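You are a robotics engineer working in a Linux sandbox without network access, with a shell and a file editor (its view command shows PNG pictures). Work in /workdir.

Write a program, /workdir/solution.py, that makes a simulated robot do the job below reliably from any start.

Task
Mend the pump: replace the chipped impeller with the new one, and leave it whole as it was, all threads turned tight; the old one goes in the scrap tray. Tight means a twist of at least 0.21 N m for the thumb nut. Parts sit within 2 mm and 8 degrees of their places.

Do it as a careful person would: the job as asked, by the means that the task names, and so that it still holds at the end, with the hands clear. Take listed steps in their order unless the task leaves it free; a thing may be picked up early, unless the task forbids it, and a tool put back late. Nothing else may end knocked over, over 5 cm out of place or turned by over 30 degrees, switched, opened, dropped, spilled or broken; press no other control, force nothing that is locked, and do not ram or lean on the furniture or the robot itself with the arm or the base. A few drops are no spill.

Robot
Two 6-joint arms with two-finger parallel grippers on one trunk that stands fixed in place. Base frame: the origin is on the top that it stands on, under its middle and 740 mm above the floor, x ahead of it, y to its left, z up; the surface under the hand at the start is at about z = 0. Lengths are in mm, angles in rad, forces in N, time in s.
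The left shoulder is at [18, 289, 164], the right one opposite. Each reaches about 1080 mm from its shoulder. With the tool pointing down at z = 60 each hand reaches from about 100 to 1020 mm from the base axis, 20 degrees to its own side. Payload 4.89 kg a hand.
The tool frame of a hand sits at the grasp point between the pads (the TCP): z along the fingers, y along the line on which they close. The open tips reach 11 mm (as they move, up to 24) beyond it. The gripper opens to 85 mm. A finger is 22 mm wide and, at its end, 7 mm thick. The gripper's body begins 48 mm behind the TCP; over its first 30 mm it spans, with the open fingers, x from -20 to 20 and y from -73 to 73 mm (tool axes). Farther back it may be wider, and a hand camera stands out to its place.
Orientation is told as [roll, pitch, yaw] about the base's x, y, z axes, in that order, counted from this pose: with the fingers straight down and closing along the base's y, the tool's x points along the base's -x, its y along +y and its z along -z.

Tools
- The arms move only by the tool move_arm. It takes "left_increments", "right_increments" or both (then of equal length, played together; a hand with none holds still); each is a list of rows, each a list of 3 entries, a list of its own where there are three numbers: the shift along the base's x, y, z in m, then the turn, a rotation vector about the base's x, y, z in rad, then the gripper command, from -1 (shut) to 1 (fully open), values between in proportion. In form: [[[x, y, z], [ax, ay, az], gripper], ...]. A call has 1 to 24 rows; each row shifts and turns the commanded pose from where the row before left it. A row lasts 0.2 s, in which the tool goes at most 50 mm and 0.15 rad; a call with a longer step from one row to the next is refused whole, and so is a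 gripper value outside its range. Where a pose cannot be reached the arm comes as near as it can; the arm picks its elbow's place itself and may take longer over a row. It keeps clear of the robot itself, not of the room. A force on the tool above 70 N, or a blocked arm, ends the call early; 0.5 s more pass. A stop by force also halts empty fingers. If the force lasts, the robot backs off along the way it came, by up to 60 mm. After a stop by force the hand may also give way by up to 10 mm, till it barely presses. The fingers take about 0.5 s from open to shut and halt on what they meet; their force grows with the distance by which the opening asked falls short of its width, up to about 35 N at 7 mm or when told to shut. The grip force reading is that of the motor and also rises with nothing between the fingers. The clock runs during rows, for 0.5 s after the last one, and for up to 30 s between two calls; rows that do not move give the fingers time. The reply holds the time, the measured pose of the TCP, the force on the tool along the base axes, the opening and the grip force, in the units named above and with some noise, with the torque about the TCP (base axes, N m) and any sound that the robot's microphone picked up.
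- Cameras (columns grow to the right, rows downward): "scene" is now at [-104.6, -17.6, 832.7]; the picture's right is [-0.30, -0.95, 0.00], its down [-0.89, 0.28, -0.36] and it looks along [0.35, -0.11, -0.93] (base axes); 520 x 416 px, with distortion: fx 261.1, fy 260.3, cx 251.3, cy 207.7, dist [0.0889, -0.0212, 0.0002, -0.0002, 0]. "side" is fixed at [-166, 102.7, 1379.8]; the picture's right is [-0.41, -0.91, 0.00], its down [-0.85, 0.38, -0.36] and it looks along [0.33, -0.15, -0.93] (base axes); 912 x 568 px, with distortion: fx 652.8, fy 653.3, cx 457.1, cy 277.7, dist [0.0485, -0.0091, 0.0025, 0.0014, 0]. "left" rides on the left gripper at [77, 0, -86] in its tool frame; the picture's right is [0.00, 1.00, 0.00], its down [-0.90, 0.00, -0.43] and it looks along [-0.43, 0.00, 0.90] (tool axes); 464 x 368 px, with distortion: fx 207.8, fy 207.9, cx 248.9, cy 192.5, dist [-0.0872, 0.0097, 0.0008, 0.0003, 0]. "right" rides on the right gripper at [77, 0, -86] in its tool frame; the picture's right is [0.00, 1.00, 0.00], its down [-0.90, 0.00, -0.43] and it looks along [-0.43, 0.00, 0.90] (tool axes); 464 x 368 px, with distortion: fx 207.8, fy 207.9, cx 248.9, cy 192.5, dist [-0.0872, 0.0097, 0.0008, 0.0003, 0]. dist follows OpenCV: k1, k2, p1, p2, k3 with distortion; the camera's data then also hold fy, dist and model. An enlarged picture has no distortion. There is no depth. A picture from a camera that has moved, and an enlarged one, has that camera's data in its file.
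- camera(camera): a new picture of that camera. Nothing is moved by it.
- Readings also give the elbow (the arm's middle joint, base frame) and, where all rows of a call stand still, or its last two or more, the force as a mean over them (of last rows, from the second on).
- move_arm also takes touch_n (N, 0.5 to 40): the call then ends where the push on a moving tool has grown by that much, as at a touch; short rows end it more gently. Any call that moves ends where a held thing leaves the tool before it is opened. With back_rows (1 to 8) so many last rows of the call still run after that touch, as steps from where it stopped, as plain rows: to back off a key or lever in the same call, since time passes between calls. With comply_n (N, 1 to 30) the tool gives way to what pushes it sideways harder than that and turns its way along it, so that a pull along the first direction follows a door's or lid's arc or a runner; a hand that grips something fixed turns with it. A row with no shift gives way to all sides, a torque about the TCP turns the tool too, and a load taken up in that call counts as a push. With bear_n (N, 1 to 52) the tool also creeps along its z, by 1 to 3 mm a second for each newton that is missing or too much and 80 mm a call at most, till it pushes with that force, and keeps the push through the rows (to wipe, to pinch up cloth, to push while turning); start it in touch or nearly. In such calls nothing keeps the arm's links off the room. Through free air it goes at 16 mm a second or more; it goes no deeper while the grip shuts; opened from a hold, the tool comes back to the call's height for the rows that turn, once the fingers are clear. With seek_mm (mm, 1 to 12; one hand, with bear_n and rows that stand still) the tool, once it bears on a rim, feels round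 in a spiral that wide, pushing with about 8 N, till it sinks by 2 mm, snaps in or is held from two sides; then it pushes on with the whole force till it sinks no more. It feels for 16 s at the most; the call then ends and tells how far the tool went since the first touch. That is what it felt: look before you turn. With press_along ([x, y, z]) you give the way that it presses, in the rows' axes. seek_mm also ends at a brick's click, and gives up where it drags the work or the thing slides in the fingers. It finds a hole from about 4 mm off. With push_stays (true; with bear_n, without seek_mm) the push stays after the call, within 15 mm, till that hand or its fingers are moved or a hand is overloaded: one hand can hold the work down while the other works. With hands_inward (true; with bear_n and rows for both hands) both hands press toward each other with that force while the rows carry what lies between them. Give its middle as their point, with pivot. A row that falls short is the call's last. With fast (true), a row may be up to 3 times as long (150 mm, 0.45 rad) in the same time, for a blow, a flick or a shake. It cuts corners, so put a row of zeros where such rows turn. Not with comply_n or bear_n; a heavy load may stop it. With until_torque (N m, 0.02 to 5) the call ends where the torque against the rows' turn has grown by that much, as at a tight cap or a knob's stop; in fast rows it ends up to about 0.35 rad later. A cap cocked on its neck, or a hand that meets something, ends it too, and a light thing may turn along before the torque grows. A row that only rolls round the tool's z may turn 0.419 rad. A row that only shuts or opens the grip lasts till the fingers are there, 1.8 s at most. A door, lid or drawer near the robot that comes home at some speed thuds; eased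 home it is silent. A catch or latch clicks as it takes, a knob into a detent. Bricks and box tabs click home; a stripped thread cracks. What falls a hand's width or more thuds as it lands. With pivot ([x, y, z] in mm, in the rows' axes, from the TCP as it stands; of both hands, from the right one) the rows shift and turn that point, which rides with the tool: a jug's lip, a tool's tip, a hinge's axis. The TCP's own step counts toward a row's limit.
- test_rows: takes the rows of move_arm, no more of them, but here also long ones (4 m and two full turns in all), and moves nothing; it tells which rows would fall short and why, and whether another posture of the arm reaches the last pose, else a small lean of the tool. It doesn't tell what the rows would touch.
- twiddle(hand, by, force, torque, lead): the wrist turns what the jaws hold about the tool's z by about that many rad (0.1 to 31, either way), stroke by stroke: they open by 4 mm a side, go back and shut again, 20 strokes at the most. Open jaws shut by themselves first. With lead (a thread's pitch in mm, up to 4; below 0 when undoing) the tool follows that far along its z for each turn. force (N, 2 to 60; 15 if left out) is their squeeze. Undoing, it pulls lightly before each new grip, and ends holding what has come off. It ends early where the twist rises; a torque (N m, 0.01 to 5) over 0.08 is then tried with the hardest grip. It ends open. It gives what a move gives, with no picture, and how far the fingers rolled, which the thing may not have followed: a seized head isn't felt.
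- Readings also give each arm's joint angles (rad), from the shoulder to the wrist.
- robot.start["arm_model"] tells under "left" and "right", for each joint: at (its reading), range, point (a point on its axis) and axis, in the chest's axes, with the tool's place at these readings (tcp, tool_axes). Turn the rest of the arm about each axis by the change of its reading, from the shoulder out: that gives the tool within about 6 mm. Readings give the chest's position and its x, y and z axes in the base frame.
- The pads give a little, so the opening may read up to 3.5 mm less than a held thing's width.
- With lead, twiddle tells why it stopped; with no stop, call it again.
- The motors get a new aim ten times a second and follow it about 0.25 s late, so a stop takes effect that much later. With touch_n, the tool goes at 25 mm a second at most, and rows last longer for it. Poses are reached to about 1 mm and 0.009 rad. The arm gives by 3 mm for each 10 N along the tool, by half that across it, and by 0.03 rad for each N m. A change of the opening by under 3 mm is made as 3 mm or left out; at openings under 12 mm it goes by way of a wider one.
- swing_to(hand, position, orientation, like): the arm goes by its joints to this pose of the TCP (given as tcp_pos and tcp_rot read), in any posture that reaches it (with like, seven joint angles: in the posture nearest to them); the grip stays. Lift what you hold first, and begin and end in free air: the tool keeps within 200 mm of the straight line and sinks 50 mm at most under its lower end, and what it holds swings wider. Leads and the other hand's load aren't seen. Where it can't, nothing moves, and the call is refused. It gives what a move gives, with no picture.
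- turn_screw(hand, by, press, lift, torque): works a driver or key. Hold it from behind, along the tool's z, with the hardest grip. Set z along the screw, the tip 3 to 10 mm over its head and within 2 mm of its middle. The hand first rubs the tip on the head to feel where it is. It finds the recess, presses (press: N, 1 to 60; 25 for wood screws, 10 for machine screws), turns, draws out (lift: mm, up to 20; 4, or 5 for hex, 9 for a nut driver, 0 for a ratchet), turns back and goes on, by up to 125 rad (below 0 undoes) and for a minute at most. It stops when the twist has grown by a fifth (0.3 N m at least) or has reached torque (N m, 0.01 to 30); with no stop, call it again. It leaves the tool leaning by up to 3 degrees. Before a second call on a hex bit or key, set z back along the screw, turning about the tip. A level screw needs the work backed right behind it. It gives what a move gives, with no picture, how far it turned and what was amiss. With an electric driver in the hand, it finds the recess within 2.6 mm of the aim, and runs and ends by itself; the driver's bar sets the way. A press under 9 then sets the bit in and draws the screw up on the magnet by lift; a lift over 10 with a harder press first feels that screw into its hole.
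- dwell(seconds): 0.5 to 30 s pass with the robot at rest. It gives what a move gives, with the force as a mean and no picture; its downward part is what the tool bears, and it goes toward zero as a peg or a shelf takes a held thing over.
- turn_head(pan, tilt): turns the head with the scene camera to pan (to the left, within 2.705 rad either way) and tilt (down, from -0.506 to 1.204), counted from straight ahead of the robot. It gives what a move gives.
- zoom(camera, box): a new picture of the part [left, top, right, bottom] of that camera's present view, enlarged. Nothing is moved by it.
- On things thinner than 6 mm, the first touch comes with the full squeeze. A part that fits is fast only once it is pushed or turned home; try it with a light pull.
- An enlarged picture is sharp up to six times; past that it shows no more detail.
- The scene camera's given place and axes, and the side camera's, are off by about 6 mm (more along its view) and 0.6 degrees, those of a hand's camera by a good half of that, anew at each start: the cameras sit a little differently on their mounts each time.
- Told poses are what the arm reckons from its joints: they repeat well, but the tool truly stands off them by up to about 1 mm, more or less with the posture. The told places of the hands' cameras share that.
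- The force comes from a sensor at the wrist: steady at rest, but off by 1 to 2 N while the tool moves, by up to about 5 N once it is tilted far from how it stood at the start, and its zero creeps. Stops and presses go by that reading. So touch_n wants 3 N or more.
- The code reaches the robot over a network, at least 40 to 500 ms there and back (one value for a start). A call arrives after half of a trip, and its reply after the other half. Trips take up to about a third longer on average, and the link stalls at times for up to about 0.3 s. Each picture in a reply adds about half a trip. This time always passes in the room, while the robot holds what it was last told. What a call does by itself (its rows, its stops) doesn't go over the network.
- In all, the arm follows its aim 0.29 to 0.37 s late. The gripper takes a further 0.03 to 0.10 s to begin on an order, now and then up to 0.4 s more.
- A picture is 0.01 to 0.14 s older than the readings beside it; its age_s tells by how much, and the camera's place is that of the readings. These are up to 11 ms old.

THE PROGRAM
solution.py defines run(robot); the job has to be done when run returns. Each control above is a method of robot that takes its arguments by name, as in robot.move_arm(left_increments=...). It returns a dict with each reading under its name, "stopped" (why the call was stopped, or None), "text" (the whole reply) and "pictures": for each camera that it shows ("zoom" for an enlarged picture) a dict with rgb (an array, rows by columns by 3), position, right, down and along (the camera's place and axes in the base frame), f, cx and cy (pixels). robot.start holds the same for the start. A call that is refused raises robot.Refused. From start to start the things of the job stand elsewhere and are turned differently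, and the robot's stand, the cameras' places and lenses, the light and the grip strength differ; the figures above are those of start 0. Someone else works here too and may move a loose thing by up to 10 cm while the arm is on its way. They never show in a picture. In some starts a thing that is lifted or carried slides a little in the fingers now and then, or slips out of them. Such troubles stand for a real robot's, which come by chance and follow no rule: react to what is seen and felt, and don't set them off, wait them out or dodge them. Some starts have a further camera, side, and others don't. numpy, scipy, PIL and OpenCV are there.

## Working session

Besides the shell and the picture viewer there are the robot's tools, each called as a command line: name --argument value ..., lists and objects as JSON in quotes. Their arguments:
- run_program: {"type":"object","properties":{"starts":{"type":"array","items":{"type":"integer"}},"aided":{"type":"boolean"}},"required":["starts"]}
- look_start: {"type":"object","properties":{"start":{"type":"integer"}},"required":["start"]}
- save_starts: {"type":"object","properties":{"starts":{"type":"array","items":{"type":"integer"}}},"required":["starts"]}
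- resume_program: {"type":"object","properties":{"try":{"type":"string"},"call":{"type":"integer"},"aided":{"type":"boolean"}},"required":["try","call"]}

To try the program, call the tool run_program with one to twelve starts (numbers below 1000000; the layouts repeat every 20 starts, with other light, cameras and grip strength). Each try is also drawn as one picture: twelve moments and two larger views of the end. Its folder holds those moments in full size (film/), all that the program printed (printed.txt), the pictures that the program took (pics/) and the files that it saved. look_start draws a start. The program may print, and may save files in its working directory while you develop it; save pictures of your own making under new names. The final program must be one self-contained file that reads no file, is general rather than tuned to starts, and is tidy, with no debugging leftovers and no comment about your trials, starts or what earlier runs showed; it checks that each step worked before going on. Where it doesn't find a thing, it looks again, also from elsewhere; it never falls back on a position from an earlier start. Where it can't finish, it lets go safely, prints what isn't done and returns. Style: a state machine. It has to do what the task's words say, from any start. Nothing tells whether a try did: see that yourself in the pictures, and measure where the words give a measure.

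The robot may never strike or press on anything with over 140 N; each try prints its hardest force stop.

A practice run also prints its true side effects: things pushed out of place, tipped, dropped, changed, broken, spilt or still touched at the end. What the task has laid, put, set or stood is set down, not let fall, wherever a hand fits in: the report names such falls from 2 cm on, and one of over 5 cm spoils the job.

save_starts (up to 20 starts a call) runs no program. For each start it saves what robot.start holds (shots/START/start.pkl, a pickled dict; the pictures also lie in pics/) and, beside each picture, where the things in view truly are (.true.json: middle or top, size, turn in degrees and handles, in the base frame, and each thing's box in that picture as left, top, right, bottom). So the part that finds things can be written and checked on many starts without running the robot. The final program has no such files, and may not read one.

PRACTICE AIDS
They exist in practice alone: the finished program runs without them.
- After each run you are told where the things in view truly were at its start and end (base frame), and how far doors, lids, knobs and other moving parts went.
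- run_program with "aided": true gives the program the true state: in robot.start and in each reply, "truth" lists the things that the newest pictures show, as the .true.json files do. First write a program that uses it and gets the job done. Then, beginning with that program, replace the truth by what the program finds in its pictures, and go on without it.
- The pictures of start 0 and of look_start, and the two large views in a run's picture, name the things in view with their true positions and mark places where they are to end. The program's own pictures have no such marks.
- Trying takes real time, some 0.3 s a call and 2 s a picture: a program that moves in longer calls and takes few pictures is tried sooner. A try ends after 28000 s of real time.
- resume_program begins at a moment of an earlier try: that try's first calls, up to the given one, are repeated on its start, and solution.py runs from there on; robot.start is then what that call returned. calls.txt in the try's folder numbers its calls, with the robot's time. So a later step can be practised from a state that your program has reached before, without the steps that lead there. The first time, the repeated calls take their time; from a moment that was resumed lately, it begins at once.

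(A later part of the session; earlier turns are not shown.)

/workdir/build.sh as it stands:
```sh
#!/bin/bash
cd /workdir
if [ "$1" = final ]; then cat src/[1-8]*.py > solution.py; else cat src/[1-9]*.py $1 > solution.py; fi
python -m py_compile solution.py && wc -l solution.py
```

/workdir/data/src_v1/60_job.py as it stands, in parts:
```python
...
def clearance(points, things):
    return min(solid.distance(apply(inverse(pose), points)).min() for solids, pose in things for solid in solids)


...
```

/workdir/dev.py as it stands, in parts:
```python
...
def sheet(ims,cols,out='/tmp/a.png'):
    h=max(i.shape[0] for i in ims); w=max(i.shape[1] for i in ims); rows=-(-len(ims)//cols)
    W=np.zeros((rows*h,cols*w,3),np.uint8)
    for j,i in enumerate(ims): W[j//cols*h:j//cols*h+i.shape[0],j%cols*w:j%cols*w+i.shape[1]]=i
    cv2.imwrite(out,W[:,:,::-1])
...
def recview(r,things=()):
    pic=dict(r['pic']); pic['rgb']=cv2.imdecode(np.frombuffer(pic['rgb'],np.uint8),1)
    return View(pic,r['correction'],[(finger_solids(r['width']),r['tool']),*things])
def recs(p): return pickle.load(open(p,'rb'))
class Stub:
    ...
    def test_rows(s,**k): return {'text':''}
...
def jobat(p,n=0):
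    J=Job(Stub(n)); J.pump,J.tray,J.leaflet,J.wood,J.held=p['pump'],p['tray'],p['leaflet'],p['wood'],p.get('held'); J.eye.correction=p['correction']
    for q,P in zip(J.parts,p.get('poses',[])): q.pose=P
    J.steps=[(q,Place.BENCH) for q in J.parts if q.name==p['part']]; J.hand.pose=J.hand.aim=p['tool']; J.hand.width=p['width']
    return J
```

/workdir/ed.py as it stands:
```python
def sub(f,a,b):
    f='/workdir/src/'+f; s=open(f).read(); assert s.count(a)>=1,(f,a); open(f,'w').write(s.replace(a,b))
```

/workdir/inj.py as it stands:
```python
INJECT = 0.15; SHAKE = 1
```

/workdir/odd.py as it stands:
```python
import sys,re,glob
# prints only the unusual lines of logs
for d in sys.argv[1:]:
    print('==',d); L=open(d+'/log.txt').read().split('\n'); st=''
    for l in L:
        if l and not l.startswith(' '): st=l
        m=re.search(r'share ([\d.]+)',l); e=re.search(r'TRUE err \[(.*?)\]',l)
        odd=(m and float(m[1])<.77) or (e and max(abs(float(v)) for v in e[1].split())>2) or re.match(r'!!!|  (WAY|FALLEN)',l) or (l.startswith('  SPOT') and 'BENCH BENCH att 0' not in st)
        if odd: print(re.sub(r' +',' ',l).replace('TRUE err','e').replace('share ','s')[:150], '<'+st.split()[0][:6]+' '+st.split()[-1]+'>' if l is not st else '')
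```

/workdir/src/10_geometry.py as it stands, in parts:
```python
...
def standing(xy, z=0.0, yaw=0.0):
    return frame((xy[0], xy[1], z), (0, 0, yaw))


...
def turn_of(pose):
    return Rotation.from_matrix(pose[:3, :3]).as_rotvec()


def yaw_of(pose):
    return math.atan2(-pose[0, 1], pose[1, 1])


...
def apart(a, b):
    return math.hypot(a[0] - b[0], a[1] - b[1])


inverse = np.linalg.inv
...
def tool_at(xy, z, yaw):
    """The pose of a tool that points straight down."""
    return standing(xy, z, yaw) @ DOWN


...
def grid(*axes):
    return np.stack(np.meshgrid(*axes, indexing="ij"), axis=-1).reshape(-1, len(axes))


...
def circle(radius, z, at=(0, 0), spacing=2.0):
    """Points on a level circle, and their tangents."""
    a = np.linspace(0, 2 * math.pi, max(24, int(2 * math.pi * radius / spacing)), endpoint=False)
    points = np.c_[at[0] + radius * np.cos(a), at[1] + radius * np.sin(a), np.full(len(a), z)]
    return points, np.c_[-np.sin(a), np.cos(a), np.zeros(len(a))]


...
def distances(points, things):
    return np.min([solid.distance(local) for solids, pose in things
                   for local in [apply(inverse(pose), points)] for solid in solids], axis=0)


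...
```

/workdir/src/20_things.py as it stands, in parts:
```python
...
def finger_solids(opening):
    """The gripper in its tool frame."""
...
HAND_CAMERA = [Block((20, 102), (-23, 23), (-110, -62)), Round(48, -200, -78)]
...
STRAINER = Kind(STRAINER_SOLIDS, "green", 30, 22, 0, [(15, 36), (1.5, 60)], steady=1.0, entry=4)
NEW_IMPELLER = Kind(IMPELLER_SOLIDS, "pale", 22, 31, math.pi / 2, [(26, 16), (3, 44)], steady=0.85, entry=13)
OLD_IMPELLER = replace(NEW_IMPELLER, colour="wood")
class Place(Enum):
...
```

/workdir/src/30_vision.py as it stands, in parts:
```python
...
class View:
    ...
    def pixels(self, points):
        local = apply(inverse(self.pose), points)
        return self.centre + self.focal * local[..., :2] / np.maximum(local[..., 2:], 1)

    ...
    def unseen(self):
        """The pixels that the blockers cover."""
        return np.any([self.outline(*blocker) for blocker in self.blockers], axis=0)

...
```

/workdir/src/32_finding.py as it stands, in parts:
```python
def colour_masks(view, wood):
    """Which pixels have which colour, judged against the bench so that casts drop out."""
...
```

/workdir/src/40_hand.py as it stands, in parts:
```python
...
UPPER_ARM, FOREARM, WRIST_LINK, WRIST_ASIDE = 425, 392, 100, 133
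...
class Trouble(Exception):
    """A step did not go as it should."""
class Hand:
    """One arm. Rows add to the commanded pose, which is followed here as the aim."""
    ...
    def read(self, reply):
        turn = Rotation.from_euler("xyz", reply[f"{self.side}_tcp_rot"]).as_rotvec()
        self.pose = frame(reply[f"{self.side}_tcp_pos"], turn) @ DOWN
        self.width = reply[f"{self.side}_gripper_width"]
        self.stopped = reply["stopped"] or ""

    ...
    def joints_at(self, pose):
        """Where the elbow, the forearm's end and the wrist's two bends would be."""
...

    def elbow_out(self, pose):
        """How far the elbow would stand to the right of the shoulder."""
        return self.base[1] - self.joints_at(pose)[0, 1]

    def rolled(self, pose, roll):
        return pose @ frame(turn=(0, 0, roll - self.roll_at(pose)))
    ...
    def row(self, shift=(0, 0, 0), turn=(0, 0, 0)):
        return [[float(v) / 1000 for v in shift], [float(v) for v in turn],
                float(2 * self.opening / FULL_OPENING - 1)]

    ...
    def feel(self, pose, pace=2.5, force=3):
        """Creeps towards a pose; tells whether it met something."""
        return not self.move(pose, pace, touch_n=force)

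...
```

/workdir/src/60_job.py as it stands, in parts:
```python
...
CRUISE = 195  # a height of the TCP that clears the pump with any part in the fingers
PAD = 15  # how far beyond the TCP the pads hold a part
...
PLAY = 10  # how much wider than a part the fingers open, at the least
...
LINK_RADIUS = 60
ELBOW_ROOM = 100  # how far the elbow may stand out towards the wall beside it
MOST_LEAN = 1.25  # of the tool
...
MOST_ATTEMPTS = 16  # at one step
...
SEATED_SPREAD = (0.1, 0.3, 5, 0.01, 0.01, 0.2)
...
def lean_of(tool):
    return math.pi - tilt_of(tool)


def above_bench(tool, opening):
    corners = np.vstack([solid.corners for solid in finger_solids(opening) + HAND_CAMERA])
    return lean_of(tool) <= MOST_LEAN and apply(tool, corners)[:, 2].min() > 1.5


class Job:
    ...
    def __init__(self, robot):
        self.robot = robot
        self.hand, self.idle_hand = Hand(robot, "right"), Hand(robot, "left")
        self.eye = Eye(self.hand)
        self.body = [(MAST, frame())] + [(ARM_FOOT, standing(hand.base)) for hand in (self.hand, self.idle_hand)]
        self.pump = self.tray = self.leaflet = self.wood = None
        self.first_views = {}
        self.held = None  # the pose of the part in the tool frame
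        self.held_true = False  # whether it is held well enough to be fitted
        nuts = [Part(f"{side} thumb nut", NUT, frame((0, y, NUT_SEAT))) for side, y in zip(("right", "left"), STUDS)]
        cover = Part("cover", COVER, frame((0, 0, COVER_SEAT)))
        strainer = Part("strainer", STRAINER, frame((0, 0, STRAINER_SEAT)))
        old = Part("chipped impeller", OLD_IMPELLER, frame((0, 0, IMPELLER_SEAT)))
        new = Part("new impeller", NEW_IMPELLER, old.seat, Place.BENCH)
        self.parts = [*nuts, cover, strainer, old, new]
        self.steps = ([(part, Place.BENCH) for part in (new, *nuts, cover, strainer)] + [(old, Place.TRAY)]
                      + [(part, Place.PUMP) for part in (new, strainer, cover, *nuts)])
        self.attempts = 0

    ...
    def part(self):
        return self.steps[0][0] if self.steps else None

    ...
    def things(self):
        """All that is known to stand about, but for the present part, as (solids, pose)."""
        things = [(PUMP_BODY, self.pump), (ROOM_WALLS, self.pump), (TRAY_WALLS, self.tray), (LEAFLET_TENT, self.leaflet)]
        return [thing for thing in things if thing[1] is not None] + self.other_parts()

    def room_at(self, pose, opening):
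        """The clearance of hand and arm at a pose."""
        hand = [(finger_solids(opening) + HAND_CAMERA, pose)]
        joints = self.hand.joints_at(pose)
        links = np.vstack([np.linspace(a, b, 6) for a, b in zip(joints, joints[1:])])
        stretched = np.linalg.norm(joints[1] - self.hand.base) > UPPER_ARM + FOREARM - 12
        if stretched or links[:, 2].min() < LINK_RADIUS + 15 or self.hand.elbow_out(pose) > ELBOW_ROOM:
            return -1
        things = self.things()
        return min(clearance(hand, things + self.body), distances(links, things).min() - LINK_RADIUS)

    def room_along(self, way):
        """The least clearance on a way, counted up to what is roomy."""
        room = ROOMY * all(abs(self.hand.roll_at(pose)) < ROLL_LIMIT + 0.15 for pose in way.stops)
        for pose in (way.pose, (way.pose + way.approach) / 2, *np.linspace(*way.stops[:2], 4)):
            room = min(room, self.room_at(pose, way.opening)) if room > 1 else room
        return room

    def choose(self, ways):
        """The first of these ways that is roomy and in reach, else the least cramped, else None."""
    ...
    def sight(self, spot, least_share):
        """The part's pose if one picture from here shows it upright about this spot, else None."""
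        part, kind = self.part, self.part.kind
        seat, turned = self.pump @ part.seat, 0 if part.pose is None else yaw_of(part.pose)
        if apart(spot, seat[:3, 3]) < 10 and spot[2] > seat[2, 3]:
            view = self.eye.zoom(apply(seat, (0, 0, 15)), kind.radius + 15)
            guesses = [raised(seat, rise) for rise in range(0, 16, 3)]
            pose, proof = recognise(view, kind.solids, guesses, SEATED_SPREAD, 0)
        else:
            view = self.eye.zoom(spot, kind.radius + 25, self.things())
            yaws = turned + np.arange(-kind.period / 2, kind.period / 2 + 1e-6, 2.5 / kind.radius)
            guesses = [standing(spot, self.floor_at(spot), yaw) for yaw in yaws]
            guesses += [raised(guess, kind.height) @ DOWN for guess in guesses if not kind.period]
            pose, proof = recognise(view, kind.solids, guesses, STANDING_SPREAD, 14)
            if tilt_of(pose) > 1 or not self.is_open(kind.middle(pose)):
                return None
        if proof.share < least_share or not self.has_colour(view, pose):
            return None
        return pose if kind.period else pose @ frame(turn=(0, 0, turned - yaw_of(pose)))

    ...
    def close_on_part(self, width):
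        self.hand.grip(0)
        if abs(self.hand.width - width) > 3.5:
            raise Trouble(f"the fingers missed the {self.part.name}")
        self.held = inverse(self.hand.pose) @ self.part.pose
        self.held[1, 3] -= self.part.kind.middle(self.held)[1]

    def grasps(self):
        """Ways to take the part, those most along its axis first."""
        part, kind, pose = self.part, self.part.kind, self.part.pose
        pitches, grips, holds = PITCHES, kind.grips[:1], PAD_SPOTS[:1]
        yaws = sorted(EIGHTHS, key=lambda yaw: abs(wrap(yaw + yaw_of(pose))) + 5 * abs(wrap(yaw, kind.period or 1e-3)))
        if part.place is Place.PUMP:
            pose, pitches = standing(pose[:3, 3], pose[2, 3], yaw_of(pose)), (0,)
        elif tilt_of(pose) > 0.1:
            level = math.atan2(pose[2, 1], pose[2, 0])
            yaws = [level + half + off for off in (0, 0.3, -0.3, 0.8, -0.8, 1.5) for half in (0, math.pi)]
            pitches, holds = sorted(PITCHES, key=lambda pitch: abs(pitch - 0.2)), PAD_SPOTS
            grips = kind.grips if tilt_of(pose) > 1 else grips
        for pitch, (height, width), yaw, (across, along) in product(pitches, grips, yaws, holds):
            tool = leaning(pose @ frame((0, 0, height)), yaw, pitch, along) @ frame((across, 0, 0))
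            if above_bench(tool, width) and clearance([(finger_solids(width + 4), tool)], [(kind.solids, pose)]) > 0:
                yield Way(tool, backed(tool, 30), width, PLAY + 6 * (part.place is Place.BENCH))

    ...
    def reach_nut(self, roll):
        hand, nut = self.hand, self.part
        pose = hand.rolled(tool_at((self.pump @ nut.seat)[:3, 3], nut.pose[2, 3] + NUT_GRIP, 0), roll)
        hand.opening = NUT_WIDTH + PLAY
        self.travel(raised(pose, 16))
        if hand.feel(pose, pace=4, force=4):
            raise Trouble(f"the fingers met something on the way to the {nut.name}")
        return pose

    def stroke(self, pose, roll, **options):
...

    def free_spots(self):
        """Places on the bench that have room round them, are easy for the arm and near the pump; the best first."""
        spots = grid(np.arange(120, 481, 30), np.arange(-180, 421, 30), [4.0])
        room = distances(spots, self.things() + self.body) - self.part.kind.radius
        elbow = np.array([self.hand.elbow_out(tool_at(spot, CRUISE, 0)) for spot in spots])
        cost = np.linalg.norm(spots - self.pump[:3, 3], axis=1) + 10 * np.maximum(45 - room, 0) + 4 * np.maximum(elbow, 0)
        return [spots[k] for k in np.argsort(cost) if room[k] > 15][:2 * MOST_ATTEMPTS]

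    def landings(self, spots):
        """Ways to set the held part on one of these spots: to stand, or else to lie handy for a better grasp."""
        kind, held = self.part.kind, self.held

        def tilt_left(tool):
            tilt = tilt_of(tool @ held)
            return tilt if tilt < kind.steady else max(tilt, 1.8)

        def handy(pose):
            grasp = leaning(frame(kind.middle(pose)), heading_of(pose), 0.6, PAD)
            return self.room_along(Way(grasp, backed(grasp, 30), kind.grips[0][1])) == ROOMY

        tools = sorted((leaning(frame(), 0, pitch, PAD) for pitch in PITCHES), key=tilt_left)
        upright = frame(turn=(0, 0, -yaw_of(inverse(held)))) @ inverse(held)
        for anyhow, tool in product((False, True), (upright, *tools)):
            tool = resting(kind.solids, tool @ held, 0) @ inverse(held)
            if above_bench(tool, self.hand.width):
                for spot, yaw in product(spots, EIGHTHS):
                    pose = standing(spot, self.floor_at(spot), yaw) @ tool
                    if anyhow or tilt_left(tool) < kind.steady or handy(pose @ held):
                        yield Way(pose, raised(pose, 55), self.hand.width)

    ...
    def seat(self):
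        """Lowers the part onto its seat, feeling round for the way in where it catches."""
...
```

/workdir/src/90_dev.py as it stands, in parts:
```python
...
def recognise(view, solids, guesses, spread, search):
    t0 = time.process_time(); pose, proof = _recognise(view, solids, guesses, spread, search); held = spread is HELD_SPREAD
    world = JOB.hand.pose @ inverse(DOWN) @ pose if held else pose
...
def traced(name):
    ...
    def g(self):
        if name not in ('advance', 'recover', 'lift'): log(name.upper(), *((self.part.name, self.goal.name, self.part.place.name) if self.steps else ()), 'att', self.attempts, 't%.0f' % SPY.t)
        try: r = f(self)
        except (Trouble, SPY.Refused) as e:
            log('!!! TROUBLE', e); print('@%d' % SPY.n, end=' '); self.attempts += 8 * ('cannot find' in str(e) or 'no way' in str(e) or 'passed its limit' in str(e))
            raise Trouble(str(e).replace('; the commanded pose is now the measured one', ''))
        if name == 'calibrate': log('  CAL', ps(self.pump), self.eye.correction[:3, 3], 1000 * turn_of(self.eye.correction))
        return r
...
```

```bash
cd /workdir && c() { sed -E 's/ +/ /g' | cut -c1-${1:-175}; }; python odd.py runs/023_start17 | sed -n '/slip of chipped/,$p' | grep -v -E "^ (SEE|SPOT)|195.0 y|INJ" | head -14; grep -E "^    (319|32[0-3]|33[67]|352|367) " data/log023_17.txt | c; grep -B9 "shifted" data/log023_20.txt | c; python odd.py runs/023_start18 runs/023_start19 runs/023_start20 | grep -E "==|FALLEN.*s0.[4-9]|WAY.*(GRASP|SET)" | grep -v "195.0 y" | sed -E 's/spot \[[^]]*\]//' | grep -v "nut" | grep -A2 -E "FALLEN|=="
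```

```text
 WAY [158.1 -82.4 41.0 y0.4 t43.0] 2s <GRASP t544>
 WAY [349.3 330.0 37.6 y-180.0 t42.9] 0s <SET_DO t558>
 WAY [355.7 335.1 40.0 y-45.3 t21.5] 0s <GRASP t578>
 WAY [356.6 333.5 40.3 y-45.0 t21.5] 0s <SET_DO t593>
 WAY [356.2 334.0 40.0 y-44.7 t21.5] 0s <GRASP t610>
 WAY [356.1 333.9 40.2 y-45.0 t21.2] 0s <SET_DO t624>
 WAY [356.1 334.0 40.0 y-44.8 t21.5] 0s <GRASP t641>
 WAY [266.4 -3.6 40.6 y45.0 t21.4] 0s <SET_DO t655>
!!! TROUBLE stopped in row 4 (right hand): the held thing left the tool; the commanded pose is now the measured one 
 FALLEN 332 chipped impeller [281.8 -24.8 20.2 y110.2 t117.0] s0.88 spot [270.4 -0.5 15.5] 5s e [ 0.1 0. -0.8] y69 t117 <LOCATE t666>
 WAY [275.1 -18.0 38.9 y134.4 t38.2] 1s <GRASP t673>
!!! TROUBLE the fingers missed the chipped impeller 
 FALLEN 347 chipped impeller [282.1 -24.7 20.2 y110.3 t117.0] s0.88 spot [272.1 -15. 13.2] 5s e [-0.6 0.2 -0.9] y70 t117 <LOCATE t696>
 WAY [275.4 -17.9 38.8 y134.8 t38.2] 1s <GRASP t706>
 319 move t655 8 [350.1, 341.0, 66.5] [0.0, -0.374, -0.782] F [2.7, 0.0, 0.4] Tz -0.12 w 16.0 44.1 
 321 move t658 4 [349.6, 340.7, 196.4] [0.0, -0.374, -0.782] F [2.5, 1.3, 0.1] Tz -0.16 w 16.0 43.8 
 322 move t661 9 [266.8, -3.9, 195.0] [0.002, -0.377, 0.777] F [2.2, 0.3, -1.1] Tz 0.07 w 16.0 43.7 
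 323 move t662 4 [266.8, -4.2, 96.5] [0.002, -0.375, 0.786] F [1.2, -0.6, -0.1] Tz 0.08 w 0.0 35.2 heard: thud | stopped in row 4 (right hand): the held thing left the tool; t
 336 move t689 8 {'touch_n': 4} [275.1, -17.2, 39.5] [0.0, 0.668, 2.344] F [2.9, 0.7, 0.0] Tz -0.24 w 54.0 0.0 
 337 move t691 1 [274.9, -17.2, 39.5] [0.0, 0.668, 2.346] F [3.0, 0.5, 0.5] Tz -0.24 w 40.4 43.2 
 352 move t723 1 [274.8, -17.6, 39.1] [0.0, 0.668, 2.351] F [3.6, 0.9, 0.1] Tz -0.32 w 40.4 43.3 
 367 move t753 1 [274.4, -17.5, 40.0] [-0.001, 0.665, 2.351] F [3.0, 0.1, -0.2] Tz -0.19 w 40.4 43.8 
 184 move t338 8 {'touch_n': 4} [261.7, 26.2, 113.2] [-0.002, -0.005, 0.084] F [0.2, -0.2, 0.5] Tz 0.01 w 46.0 0.0 
 185 move t340 1 [261.7, 26.3, 113.3] [0.0, -0.005, 0.084] F [-0.3, -1.0, 3.9] Tz 0.03 w 36.9 39.6 
 186 move t343 8 [261.7, 26.1, 140.5] [0.0, -0.005, 0.084] F [-0.1, -0.3, -0.7] Tz -0.02 w 36.9 39.7 
SET_DOWN strainer BENCH LIFTED att 1 t343
 188 move t344 3 [261.7, 25.8, 195.3] [0.0, -0.004, 0.084] F [0.1, -0.2, -0.9] Tz -0.02 w 36.9 39.7 
 189 move t346 5 [120.4, 60.1, 195.7] [0.002, 0.003, -0.002] F [0.3, -0.5, -0.6] Tz -0.01 w 36.9 39.8 
 190 move t348 4 [120.4, 59.9, 86.5] [0.0, 0.003, -0.002] F [0.0, -0.1, -0.2] Tz 0.0 w 36.9 40.0 
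 191 zoom [120.0, 60.0, 64.0] y-87 t0;
 HOLD 191 strainer [0.8 -0.5 -33.8 y0.2 t0.2] share 0.88 from [-0.3 -0.0 -31.0 y0.1 t0.3] 0s TRUE err [ 1.1 -0.6 -0.3] y-87 t0
!!! TROUBLE the strainer has shifted in the fingers
== runs/023_start18
 WAY [66.9 83.1 30.3 y-133.5 t44.4] 0s <GRASP t195>
 WAY [126.2 186.2 27.9 y45.0 t35.8] 0s <SET_DO t212>
--
 FALLEN 296 chipped impeller [262.9 -173.2 25.5 y-22.8 t116.7] s0.89  5s e [ 0.7 -0.8 0.5] y67 t117 <LOCATE t480>
 WAY [295.0 -172.4 29.9 y-178.6 t16.5] 2s <GRASP t538>
 WAY [390.0 -45.8 42.8 y90.0 t71.6] 0s <SET_DO t559>
--
== runs/023_start19
 WAY [125.7 -46.1 35.2 y114.8 t40.0] 1s <GRASP t189>
 WAY [210.0 77.7 37.0 y90.0 t28.6] 0s <SET_DO t208>
 FALLEN 261 new impeller [321.0 36.3 90.5 y73.4 t138.1] s0.92  8s e [-0.5 0.3 -0. ] y163 t139 <LOCATE t495>
 WAY [322.4 30.7 109.6 y-75.9 t2.0] 16s <GRASP t509>
 WAY [426.2 173.8 34.5 y-45.0 t35.8] 0s <SET_DO t544>
 FALLEN 281 new impeller [410.7 192.0 21.4 y112.7 t116.9] s0.87  5s e [-0.4 0.4 0.3] y-157 t117 <LOCATE t560>
 WAY [408.4 201.5 36.8 y-51.0 t35.1] 1s <GRASP t568>
 WAY [450.0 -79.8 27.3 y90.0 t43.0] 0s <SET_DO t586>
== runs/023_start20
 FALLEN 220 chipped impeller [281.0 -273.0 24.9 y-40.3 t117.1] s0.92  5s e [ 0.3 0.1 -0.1] y-81 t117 <LOCATE t377>
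 WAY [284.8 -280.8 45.1 y-24.1 t35.3] 11s <GRASP t388>
 WAY [139.8 240.0 26.2 y-0.0 t43.0] 0s <SET_DO t416>
```

```bash
cd /workdir && python - <<'E'
from ed import sub
J='60_job.py'
s=open('src/'+J).read()
a=s.index("    def room_at("); b=s.index("    def room_along(")
s=s[:a]+'''    def arm_room(self, pose):
        """How far the arm at a pose is from things, from the bench and from its full stretch."""
        joints, shoulder = self.hand.joints_at(pose), self.hand.base
        links = np.vstack([np.linspace(a, b, 6) for a, b in zip(joints, joints[1:])])
        return min(distances(links, self.things()).min() - LINK_RADIUS, links[:, 2].min() - LINK_RADIUS - 10,
                   STRETCH - np.linalg.norm(joints[1] - shoulder), ELBOW_ROOM + joints[0, 1] - shoulder[1])

    def room_at(self, pose, opening):
        """The clearance of hand and arm at a pose."""
        room = self.arm_room(pose)
        if room > 0:
            room = min(room, clearance([(finger_solids(opening) + HAND_CAMERA, pose)], self.things() + self.body))
        return room

'''+s[b:]
a=s.index("    def free_spots("); b=s.index("    def landings(")
s=s[:a]+'''    def free_spots(self):
        """Places on the bench with room for the part and for the arm, and near the pump; the best first."""
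        spots = grid(np.arange(120, 481, 25), np.arange(-200, 426, 25), [4.0])
        room = distances(spots, self.things() + self.body) - self.part.kind.radius
        ease = np.array([min(self.arm_room(tool_at(spot, z, 0)) for z in (30, CRUISE)) for spot in spots])
        cost = (np.linalg.norm(spots - self.pump[:3, 3], axis=1)
                + 10 * np.maximum(45 - room, 0) + 4 * np.maximum(80 - ease, 0))
        return [spots[k] for k in np.argsort(cost) if min(room[k], ease[k]) > 15][:2 * MOST_ATTEMPTS]

'''+s[b:]
open('src/'+J,'w').write(s)
sub(J, "ELBOW_ROOM = 100 ", "STRETCH = UPPER_ARM + FOREARM - 8\nELBOW_ROOM = 105 ")
sub('40_hand.py', '''    def elbow_out(self, pose):
        """How far the elbow would stand to the right of the shoulder."""
        return self.base[1] - self.joints_at(pose)[0, 1]

''', '')
sub('20_things.py', "(3, 44)]", "(3, 42)]")
sub(J, '''        if abs(self.hand.width - width) > 3.5:''', '''        if abs(self.hand.width - width) > (6 if self.part.place is Place.ASTRAY else 3.5):''')
sub(J, '''            if above_bench(tool, width) and clearance([(finger_solids(width + 4), tool)], [(kind.solids, pose)]) > 0:
''', '''            if above_bench(tool, width) and is_new(tool) and gap(tool, width + 4) > 0 and gap(tool, width + PLAY) > 2:
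''')
sub(J, '''        for pitch, (height, width), yaw, (across, along) in product(''', '''
        def gap(tool, opening):
            return clearance([(finger_solids(opening), tool)], [(kind.solids, pose)])

        def is_new(tool):
            return all(apart(tool[:3, 3], old[:3, 3]) > 8 or np.linalg.norm(turn_of(inverse(old) @ tool)) > 0.2
                       for old in self.failed_grasps[-3:])

        for pitch, (height, width), yaw, (across, along) in product(''')
sub(J, '''        if hand.feel(pose, pace=4, force=4):
            raise Trouble(f"the fingers met something on the way to the {part.name}")
        self.close_on_part(way.width)
''', '''        self.failed_grasps.append(pose)
        if hand.feel(pose, pace=4, force=4):
            raise Trouble(f"the fingers met something on the way to the {part.name}")
        self.close_on_part(way.width)
        self.failed_grasps.clear()
''')
sub(J, "        self.first_views = {}\n", "        self.first_views, self.failed_grasps = {}, []\n")
sub(J, '''            pose, proof = recognise(view, kind.solids, guesses, SEATED_SPREAD, 0)
''', '''            pose, proof = recognise(view, kind.solids, guesses, SEATED_SPREAD, 0)
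            if pose[2, 3] < seat[2, 3] + 3:
                pose[2, 3] = seat[2, 3]
''')
E
cat > /tmp/mc.py <<'E'
exec(open('/workdir/dev.py').read())
import sys
rng=np.random.default_rng(0)
F={}
for f in sorted(glob.glob('data/rec0[12][0-9]_*.pkl')):
    if '017' not in f and '022' not in f: F[int(f.split('_')[1][:-4])%20]=f
for s in sorted(F)[int(sys.argv[1])::2]:
    REC,P=recs(F[s]); p=[P[n] for n in sorted(P) if 'nut' in P[n]['part']][0]; J=jobat(p,s); out=[]
    for q in J.parts[:4]:
        J.steps=[(q,Place.BENCH)]; J.held=tool_at((0,0),q.kind.grips[0][0]+PAD,0); J.hand.width=q.kind.grips[0][1]
        w=J.choose(J.landings(J.free_spots())); q.pose=w.pose@J.held; q.place=Place.BENCH
    for q in J.parts[:4]+J.parts[5:]:
        J.steps=[(q,Place.BENCH)]; home=q.pose; bad=[]; tilted=0; k=0
        while k<10:
            a=rng.uniform(0,7); xy=home[:2,3]+(k>0)*rng.uniform(50,100)*np.array([np.cos(a),np.sin(a)]); q.pose=standing(xy,0,yaw_of(home)+(k>0)*rng.normal()*.3)
            if k and clearance([(q.kind.solids,q.pose)],J.things()+J.body)<8: continue
            w=J.choose(J.grasps())
            if not w: bad.append(xy.round())
            elif lean_of(w.pose)>.2: tilted+=1 if k else 100
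            k+=1
        q.pose=home; out.append('%s(%d,%d) %d %s'%(q.name[0],*home[:2,3],tilted,''.join(map(str,bad))))
    print(s,*out,flush=True)
E
(python /tmp/mc.py 0 > /tmp/mc0.txt 2>&1 &  python /tmp/mc.py 1 > /tmp/mc1.txt 2>&1; wait); cat /tmp/mc?.txt
```

```text
0 r(145,50) 0  l(270,175) 1  c(195,275) 0  s(370,-125) 0  n(124,156) 0 
4 r(195,100) 0  l(295,250) 3  c(470,-100) 0  s(145,25) 3  n(153,192) 0 
6 r(170,100) 1  l(295,250) 0  c(420,300) 1  s(220,350) 0  n(180,234) 0 
8 r(195,225) 0  l(120,250) 3  c(370,-200) 0  s(295,-75) 0  n(78,166) 0 
10 r(170,125) 0  l(170,50) 0  c(270,325) 0  s(170,225) 0  n(413,246) 0 
12 r(170,25) 1  l(270,125) 2  c(145,175) 0  s(345,175) 0  n(393,32) 0 
14 r(220,150) 1  l(345,-75) 0  c(120,225) 0  s(370,-175) 0  n(314,86) 1 
16 r(220,175) 0  l(145,175) 0  c(220,300) 0  s(295,-125) 0  n(86,44) 2 
18 r(120,100) 2  l(120,175) 0  c(245,300) 0  s(370,-25) 0  n(350,103) 0 
3 r(395,0) 0  l(345,175) 0  c(245,250) 0  s(145,175) 0  n(121,56) 1 
5 r(420,150) 3  l(295,225) 0  c(245,350) 0  s(445,-25) 0  n(149,96) 1 
7 r(220,300) 0  l(145,300) 3  c(320,375) 2  s(195,0) 1  n(337,47) 0 
9 r(170,100) 2  l(170,25) 2  c(245,325) 0  s(145,200) 0  n(360,245) 0 
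11 r(120,125) 3  l(270,0) 1  c(345,-100) 0  s(145,300) 0  n(233,354) 0 
13 r(295,-25) 1  l(220,225) 1  c(245,375) 1  s(295,150) 0  n(143,253) 0 
15 r(170,125) 0  l(170,200) 0  c(295,325) 0  s(370,-25) 0  n(254,-34) 0 
17 r(220,250) 1  l(270,50) 2  c(245,375) 1  s(170,325) 1  n(115,264) 1 
19 r(195,25) 1  l(320,175) 0  c(145,150) 0  s(370,-125) 0  n(432,-31) 0 
```

```bash
cd /workdir && sed -i "s/log('!!! TROUBLE', e); print('@%d' % SPY.n, end=' ');/log('!!! TROUBLE', '@%d' % SPY.n, e);/" src/90_dev.py && cat >> src/90_dev.py <<'E'
_print = print
def print(*a, **k):
    if k or 'INJECTED' not in str(a[0]): _print(*a, **k)
E
./build.sh inj.py
```

```text
1573 solution.py
```

run_program --starts '[21,22,23,28,36,37]' --aided true

```text
start 21: the program ran to its end; ended at 204 s after 105 calls; force stops 0; side effects: none; picture: runs/024_start21/film.png
truly, at the start (base frame, mm): new impeller middle [174.0, 191.0, 16.0], turned -177.0 degrees; fluff strainer middle [239.0, 47.0, 91.0], turned -86.0 degrees; pump cover middle [239.0, 47.0, 108.0], turned -86.0 degrees; thumb nut middle [235.0, 101.0, 104.0], turned -86.0 degrees; thumb nut middle [243.0, -7.0, 104.0], turned -86.0 degrees; chipped impeller middle [239.0, 47.0, 80.0], turned -86.0 degrees; pump scrap top [176.0, -125.0, 4.0], turned -6.0 degrees; pump leaflet middle [540.0, 15.0, 133.0], turned -98.0 degrees
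truly, at the end (base frame, mm): new impeller middle [174.0, 191.0, 16.0], turned -177.0 degrees; pump cover middle [239.0, 47.0, 108.0], turned -86.0 degrees; thumb nut middle [235.0, 101.0, 104.0], turned -86.0 degrees; thumb nut middle [12.0, 135.0, 14.0], turned 59.0 degrees; chipped impeller middle [239.0, 47.0, 80.0], turned -86.0 degrees; pump scrap top [176.0, -125.0, 4.0], turned -6.0 degrees; pump leaflet middle [540.0, 15.0, 133.0], turned -98.0 degrees; scrap tray middle [176.0, -125.0, 14.0], turned -6.0 degrees
LOCATE: cannot find the right thumb nut
LOCATE: cannot find the right thumb nut
Not done: the right thumb nut is still to be put upright on the bench.
Not done: the left thumb nut is still to be put upright on the bench.
Not done: the cover is still to be put upright on the bench.
Not done: the strainer is still to be put upright on the bench.
Not done: the chipped impeller is still to be put in the scrap tray.
Not done: the new impeller is still to be put on its seat in the pump.
Not done: the strainer is still to be put on its seat in the pump.
Not done: the cover is still to be put on its seat in the pump.
Not done: the right thumb nut is still to be put on its seat in the pump.
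Not done: the left thumb nut is still to be put on its seat in the pump.

start 22: the program ran to its end; ended at 210 s after 105 calls; force stops 0; side effects: none; picture: runs/024_start22/film.png
truly, at the start (base frame, mm): new impeller middle [196.0, -66.0, 16.0], turned 97.0 degrees; pump cover middle [298.0, -6.0, 108.0], turned -94.0 degrees; thumb nut middle [302.0, 48.0, 104.0], turned -94.0 degrees; thumb nut middle [294.0, -60.0, 104.0], turned -94.0 degrees; chipped impeller middle [298.0, -6.0, 80.0], turned -94.0 degrees; pump scrap top [273.0, -241.0, 4.0], turned -62.0 degrees; pump leaflet middle [549.0, -43.0, 133.0], turned -103.0 degrees; scrap tray middle [273.0, -241.0, 14.0], turned -62.0 degrees
truly, at the end (base frame, mm): new impeller middle [196.0, -66.0, 16.0], turned 97.0 degrees; pump cover middle [298.0, -6.0, 108.0], turned -94.0 degrees; thumb nut middle [302.0, 48.0, 104.0], turned -94.0 degrees; thumb nut middle [-34.0, -192.0, 14.0], turned 57.0 degrees; chipped impeller middle [298.0, -6.0, 80.0], turned -94.0 degrees; pump scrap top [273.0, -241.0, 4.0], turned -62.0 degrees; pump leaflet middle [549.0, -43.0, 133.0], turned -103.0 degrees
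LOCATE: cannot find the right thumb nut
LOCATE: cannot find the right thumb nut
Not done: the right thumb nut is still to be put upright on the bench.
Not done: the left thumb nut is still to be put upright on the bench.
Not done: the cover is still to be put upright on the bench.
Not done: the strainer is still to be put upright on the bench.
Not done: the chipped impeller is still to be put in the scrap tray.
Not done: the new impeller is still to be put on its seat in the pump.
Not done: the strainer is still to be put on its seat in the pump.
Not done: the cover is still to be put on its seat in the pump.
Not done: the right thumb nut is still to be put on its seat in the pump.
Not done: the left thumb nut is still to be put on its seat in the pump.

start 23: the program ran to its end; ended at 1398 s after 718 calls; force stops 0; side effects: pump impeller old was dropped, not set down; picture: runs/024_start23/film.png
truly, at the start (base frame, mm): new impeller middle [122.0, 56.0, 16.0], turned -86.0 degrees; pump cover middle [263.0, 44.0, 108.0], turned -96.0 degrees; thumb nut middle [269.0, 97.0, 104.0], turned -96.0 degrees; thumb nut middle [257.0, -10.0, 104.0], turned -96.0 degrees; chipped impeller middle [263.0, 44.0, 80.0], turned -96.0 degrees; pump scrap top [321.0, -200.0, 4.0], turned -76.0 degrees; pump leaflet middle [567.0, 113.0, 133.0], turned -84.0 degrees; scrap tray middle [321.0, -200.0, 14.0], turned -76.0 degrees
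truly, at the end (base frame, mm): new impeller middle [263.0, 44.0, 79.0], turned -6.0 degrees; pump cover middle [263.0, 45.0, 108.0], turned -96.0 degrees; thumb nut middle [269.0, 97.0, 104.0], turned -30.0 degrees; thumb nut middle [257.0, -10.0, 104.0], turned -71.0 degrees; chipped impeller middle [321.0, -201.0, 20.0], turned -179.0 degrees; pump scrap top [321.0, -200.0, 4.0], turned -76.0 degrees; pump leaflet middle [567.0, 113.0, 133.0], turned -84.0 degrees
SET_DOWN: the right thumb nut has shifted in the fingers

start 28: the program ran to its end; ended at 180 s after 94 calls; force stops 0; side effects: pump nut on the floor; picture: runs/024_start28/film.png
truly, at the start (base frame, mm): new impeller middle [78.0, 166.0, 16.0], turned -103.0 degrees; pump cover middle [190.0, 87.0, 108.0], turned -92.0 degrees; thumb nut middle [193.0, 141.0, 104.0], turned -92.0 degrees; thumb nut middle [188.0, 33.0, 104.0], turned -92.0 degrees; chipped impeller middle [190.0, 87.0, 80.0], turned -92.0 degrees; pump scrap top [174.0, -212.0, 4.0], turned -67.0 degrees; pump leaflet middle [436.0, 173.0, 133.0], turned -81.0 degrees
truly, at the end (base frame, mm): new impeller middle [78.0, 166.0, 16.0], turned -103.0 degrees; pump cover middle [190.0, 87.0, 108.0], turned -92.0 degrees; thumb nut middle [193.0, 141.0, 104.0], turned -92.0 degrees; thumb nut middle [-607.0, 286.0, -726.0], turned 18.0 degrees; chipped impeller middle [190.0, 87.0, 80.0], turned -92.0 degrees; pump scrap top [174.0, -212.0, 4.0], turned -67.0 degrees; pump leaflet middle [436.0, 173.0, 133.0], turned -81.0 degrees
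LOCATE: cannot find the right thumb nut
LOCATE: cannot find the right thumb nut
Not done: the right thumb nut is still to be put upright on the bench.
Not done: the left thumb nut is still to be put upright on the bench.
Not done: the cover is still to be put upright on the bench.
Not done: the strainer is still to be put upright on the bench.
Not done: the chipped impeller is still to be put in the scrap tray.
Not done: the new impeller is still to be put on its seat in the pump.
Not done: the strainer is still to be put on its seat in the pump.
Not done: the cover is still to be put on its seat in the pump.
Not done: the right thumb nut is still to be put on its seat in the pump.
Not done: the left thumb nut is still to be put on its seat in the pump.

start 36: the program ran to its end; ended at 335 s after 174 calls; force stops 0; side effects: none; picture: runs/024_start36/film.png
truly, at the start (base frame, mm): new impeller middle [87.0, 44.0, 16.0], turned 52.0 degrees; pump cover middle [209.0, 26.0, 108.0], turned -86.0 degrees; thumb nut middle [205.0, 80.0, 104.0], turned -86.0 degrees; thumb nut middle [212.0, -28.0, 104.0], turned -86.0 degrees; chipped impeller middle [209.0, 26.0, 80.0], turned -86.0 degrees; pump scrap top [143.0, -196.0, 4.0], turned -73.0 degrees; pump leaflet middle [477.0, 20.0, 133.0], turned -92.0 degrees
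truly, at the end (base frame, mm): new impeller middle [87.0, 44.0, 16.0], turned 52.0 degrees; pump cover middle [209.0, 26.0, 108.0], turned -86.0 degrees; thumb nut middle [325.0, 578.0, 14.0], turned -118.0 degrees; thumb nut middle [170.0, 176.0, 14.0], turned -29.0 degrees; chipped impeller middle [209.0, 26.0, 80.0], turned -86.0 degrees; pump scrap top [143.0, -196.0, 4.0], turned -73.0 degrees; pump leaflet middle [477.0, 20.0, 133.0], turned -92.0 degrees
GRASP: there is no way to take the left thumb nut
GRASP: there is no way to take the left thumb nut
Not done: the left thumb nut is still to be put upright on the bench.
Not done: the cover is still to be put upright on the bench.
Not done: the strainer is still to be put upright on the bench.
Not done: the chipped impeller is still to be put in the scrap tray.
Not done: the new impeller is still to be put on its seat in the pump.
Not done: the strainer is still to be put on its seat in the pump.
Not done: the cover is still to be put on its seat in the pump.
Not done: the right thumb nut is still to be put on its seat in the pump.
Not done: the left thumb nut is still to be put on its seat in the pump.

start 37: the program ran to its end; ended at 346 s after 207 calls; force stops 0; side effects: none; picture: runs/024_start37/film.png
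truly, at the start (base frame, mm): new impeller middle [117.0, 264.0, 16.0], turned -66.0 degrees; fluff strainer middle [168.0, 96.0, 91.0], turned -92.0 degrees; pump cover middle [168.0, 96.0, 108.0], turned -92.0 degrees; thumb nut middle [170.0, 150.0, 104.0], turned -92.0 degrees; thumb nut middle [166.0, 42.0, 104.0], turned -92.0 degrees; chipped impeller middle [168.0, 96.0, 80.0], turned -92.0 degrees; pump scrap top [174.0, -114.0, 4.0], turned -85.0 degrees; pump leaflet middle [432.0, -25.0, 133.0], turned -87.0 degrees
truly, at the end (base frame, mm): new impeller middle [117.0, 264.0, 16.0], turned -66.0 degrees; fluff strainer middle [169.0, 96.0, 91.0], turned -93.0 degrees; pump cover middle [245.0, 400.0, 24.0], turned -45.0 degrees; thumb nut middle [171.0, 325.0, 14.0], turned 79.0 degrees; thumb nut middle [221.0, 250.0, 14.0], turned 166.0 degrees; chipped impeller middle [168.0, 96.0, 80.0], turned -92.0 degrees; pump scrap top [174.0, -114.0, 4.0], turned -85.0 degrees
SET_DOWN: the arm falls short of where it is sent
RECOVER: the arm falls short of where it is sent
RECOVER: the arm falls short of where it is sent
RECOVER: the arm falls short of where it is sent
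RECOVER: the arm falls short of where it is sent
RECOVER: the arm falls short of where it is sent
RECOVER: the arm falls short of where it is sent
RECOVER: the arm falls short of where it is sent
RECOVER: the arm falls short of where it is sent
RECOVER: the arm falls short of where it is sent
RECOVER: the arm falls short of where it is sent
RECOVER: the arm falls short of where it is sent
RECOVER: the arm falls short of where it is sent
RECOVER: the arm falls short of where it is sent
LEAVE: the arm falls short of where it is sent
Not done: the cover is still to be put upright on the bench.
Not done: the strainer is still to be put upright on the bench.
Not done: the chipped impeller is still to be put in the scrap tray.
Not done: the new impeller is still to be put on its seat in the pump.
Not done: the strainer is still to be put on its seat in the pump.
Not done: the cover is still to be put on its seat in the pump.
Not done: the right thumb nut is still to be put on its seat in the pump.
Not done: the left thumb nut is still to be put on its seat in the pump.
```

```bash
cd /workdir; for s in 21 36 37; do cp runs/024_start$s/rec.pkl data/rec024_$s.pkl; cp runs/024_start$s/log.txt data/log024_$s.txt; done; c() { sed -E 's/ +/ /g' | cut -c1-${1:-175}; }; grep -m2 -B17 "TROUBLE.*falls short" data/log024_37.txt | c 150; python odd.py runs/024_start21; grep -B3 "shifted" runs/024_start23/log.txt | c; grep -h -B4 "held thing left" data/log021_17.txt | c
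```

```text
 SEE 145 cover [168.7 95.1 83.8 y-2.2 t0.1] share 0.81 0s TRUE err [ 0.7 0.2 -0.2] y-92 t0
GRASP cover BENCH PUMP att 3 t280
 147 move t282 4 [169.1, 95.6, 194.9] [0.002, 0.004, -0.038] F [-0.5, 0.7, 0.3] Tz -0.01 w 38.1 0.1 
 148 move t284 2 [169.1, 95.4, 167.1] [0.002, 0.003, -0.037] F [-0.7, 0.2, 0.9] Tz 0.0 w 38.1 0.1 
 149 move t286 8 {'touch_n': 4} [168.9, 95.5, 136.7] [0.003, -0.003, -0.037] F [-0.8, -0.2, 0.7] Tz 0.0 w 38.1 0.0 
 150 move t287 1 [168.8, 95.5, 136.8] [0.003, -0.003, -0.037] F [-0.8, 0.0, 0.8] Tz 0.0 w 27.7 40.4 
 151 move t290 8 [168.5, 95.1, 164.8] [0.003, -0.003, -0.037] F [-0.8, 0.1, -0.7] Tz 0.0 w 27.7 40.5 
SET_DOWN cover BENCH LIFTED att 3 t290
 153 move t291 2 [168.8, 95.6, 194.8] [0.003, -0.003, -0.037] F [-1.1, 0.2, -0.4] Tz -0.01 w 27.7 40.4 
 154 move t294 8 [244.8, 399.7, 194.6] [0.007, 0.0, 0.787] F [-1.1, 0.0, -0.2] Tz 0.0 w 27.7 41.0 
 155 move t295 3 [245.0, 400.1, 107.0] [0.002, -0.009, 0.787] F [-0.9, 0.2, 0.2] Tz 0.0 w 27.7 41.2 
 156 zoom [245.0, 400.0, 79.0] y-45 t0;
 HOLD 156 cover [-0.5 -0.8 -52.6 y-0.1 t0.4] share 0.92 from [-0.3 -0.1 -52.8 y-0.1 t0.4] 0s TRUE err [ 0.4 -0.4 -0.6] y-45 t0
 157 move t301 22 {'touch_n': 3} [245.5, 400.0, 52.8] [0.002, -0.007, 0.787] F [-0.8, 0.7, 1.4] Tz 0.0 w 27.7 40.4 TOUCH 
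 158 move t302 1 [245.4, 399.9, 52.7] [0.002, -0.007, 0.787] F [-1.0, 0.3, 0.7] Tz 0.01 w 37.5 0.1 
 159 move t303 5 [245.1, 399.9, 133.5] [0.002, -0.007, 0.785] F [-0.8, 0.5, 0.0] Tz -0.02 w 37.5 0.1 
 160 move t304 3 [245.0, 399.9, 133.1] [0.002, -0.007, 0.787] F [-0.8, 0.4, 0.1] Tz -0.02 w 37.5 0.0 
!!! TROUBLE @160 the arm falls short of where it is sent
 161 move t305 4 [245.0, 399.9, 133.2] [0.002, -0.007, 0.787] F [-0.9, 0.6, 0.1] Tz -0.01 w 37.5 0.0 
 162 move t306 2 [245.0, 399.9, 133.2] [0.002, -0.007, 0.787] F [-0.8, 0.5, 0.1] Tz -0.02 w 37.5 0.1 
 163 move t307 3 [244.9, 399.9, 133.2] [0.002, -0.007, 0.787] F [-0.9, 0.4, 0.1] Tz -0.01 w 37.5 0.1 
!!! TROUBLE @163 the arm falls short of where it is sent
== runs/024_start21
!!! TROUBLE @68 INJECTED slip of right thumb nut 
 SEE 71 thumb nut [131.6 27.0 0.0 y-142.5 t0.0] s0.00 0s e [ 119.6 -108. -0.2] y59 t180 <LOCATE t131>
 FALLEN 75 thumb nut [132.8 33.2 13.1 y-0.0 t75.0] s0.00 spot [133.6 27. 13.8] 2s e [-88.9 -67.8 -87.4] y-86 t0 <LOCATE t131>
!!! TROUBLE @85 cannot find the right thumb nut 
 SEE 88 thumb nut [136.6 22.0 0.0 y-142.5 t0.0] s0.00 0s e [-98.4 -79. -90.2] y-86 t0 <LOCATE t166>
 FALLEN 92 thumb nut [142.6 39.2 17.6 y-172.2 t75.0] s0.00 spot [133.6 27. 13.8] 2s e [-105.6 -63.6 -82.9] y-86 t0 <LOCATE t166>
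!!! TROUBLE @102 cannot find the right thumb nut 
 98 move t211 4 [369.8, -49.7, 92.6] [0.0, -0.002, -0.003] F [0.2, 0.5, 0.8] Tz 0.03 w 27.7 34.8 
 99 zoom [269.0, 97.0, 104.0] y-96 t0; [370.0, -50.0, 66.0] y148 t0;
 HOLD 99 thumb nut [0.1 0.0 -40.1 y-0.1 t0.2] share 0.91 from [0.0 0.0 -37.0 y-0.0 t0.0] 0s TRUE err [-0. 0.3 0.2] y148 t0
!!! TROUBLE @99 the right thumb nut has shifted in the fingers
 787 test right hand would fall short: row 1, 2, 3 (row 1: the arm would meet the other arm; short by 54.0 mm and 0.122 rad; no clear posture reaches the last pose from h
 788 test right hand would fall short: row 1, 2, 3 (row 1: the arm would meet the other arm; short by 119.0 mm and 0.593 rad; no clear posture reaches the last pose from 
 789 test right hand would fall short: row 1, 2, 3 (row 1: the arm would meet the other arm; short by 169.0 mm and 0.681 rad; no clear posture reaches the last pose from 
 WAY [381.1 248.9 32.9 y135.0 t57.3] 5s
 791 move t1005 5 [359.9, 253.2, 195.8] [-0.406, 0.733, 2.081] F [4.0, 1.3, -0.9] Tz -0.36 w 0.0 31.2 heard: thud | stopped in row 5 (right hand): the held thing left the tool
!!! TROUBLE stopped in row 5 (right hand): the held thing left the tool; the commanded pose is now the measured one
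```

```bash
cd /workdir && cat > /tmp/a.py <<'E'
exec(open('/workdir/dev.py').read())
REC,P=recs('data/rec024_21.pkl'); ims=[]; J=jobat(P[max(P)],1)
for n in [n for n in sorted(P) if P[n]['kind']=='camera'][-5:]:
    v=recview(P[n],J.body); m=colour_masks(v,J.wood); im=v.rgb.copy(); u=v.unseen(); im[u]=im[u]//2+(0,0,90); im[m['red']]=(255,0,255)
    cv2.circle(im,tuple(np.int32(v.pixels(np.array([12,135,14.]))).tolist()),14,(0,255,0)); ims.append(im)
sheet([ims[0],*ims[3:]],3)
E
python /tmp/a.py; cat > /tmp/probe.py <<'E'

def run(robot):
    h = Hand(robot, 'right'); print(robot.start['right_joint angles'], robot.start['left_joint angles'])
    for o in (0, 37, 85):
      h.opening = o
      for d in ((0, 0, 60), (15, 0, 60), (0, -15, 60)):
        print(o, d, robot.test_rows(right_increments=[h.row(d)])['text'][:150].replace('\n', ' '))
    h.opening = 37
    for kw in (dict(fast=True), {}):
        r = robot.move_arm(right_increments=[h.row((0, 0, 20))] * 3, **kw); print(r['right_tcp_pos'], [l for l in r['text'].split('\n') if not l.startswith(('left_', 'right_', 'chest', 'head'))])
E
./build.sh /tmp/probe.py; grep -n "" runs/024_start37/calls.txt | awk '/ 30[2-5]\./' | cut -c1-100
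```

```text
1582 solution.py
165:165 303.2 s move_arm
166:166 304.2 s move_arm
167:167 305.2 s move_arm
```

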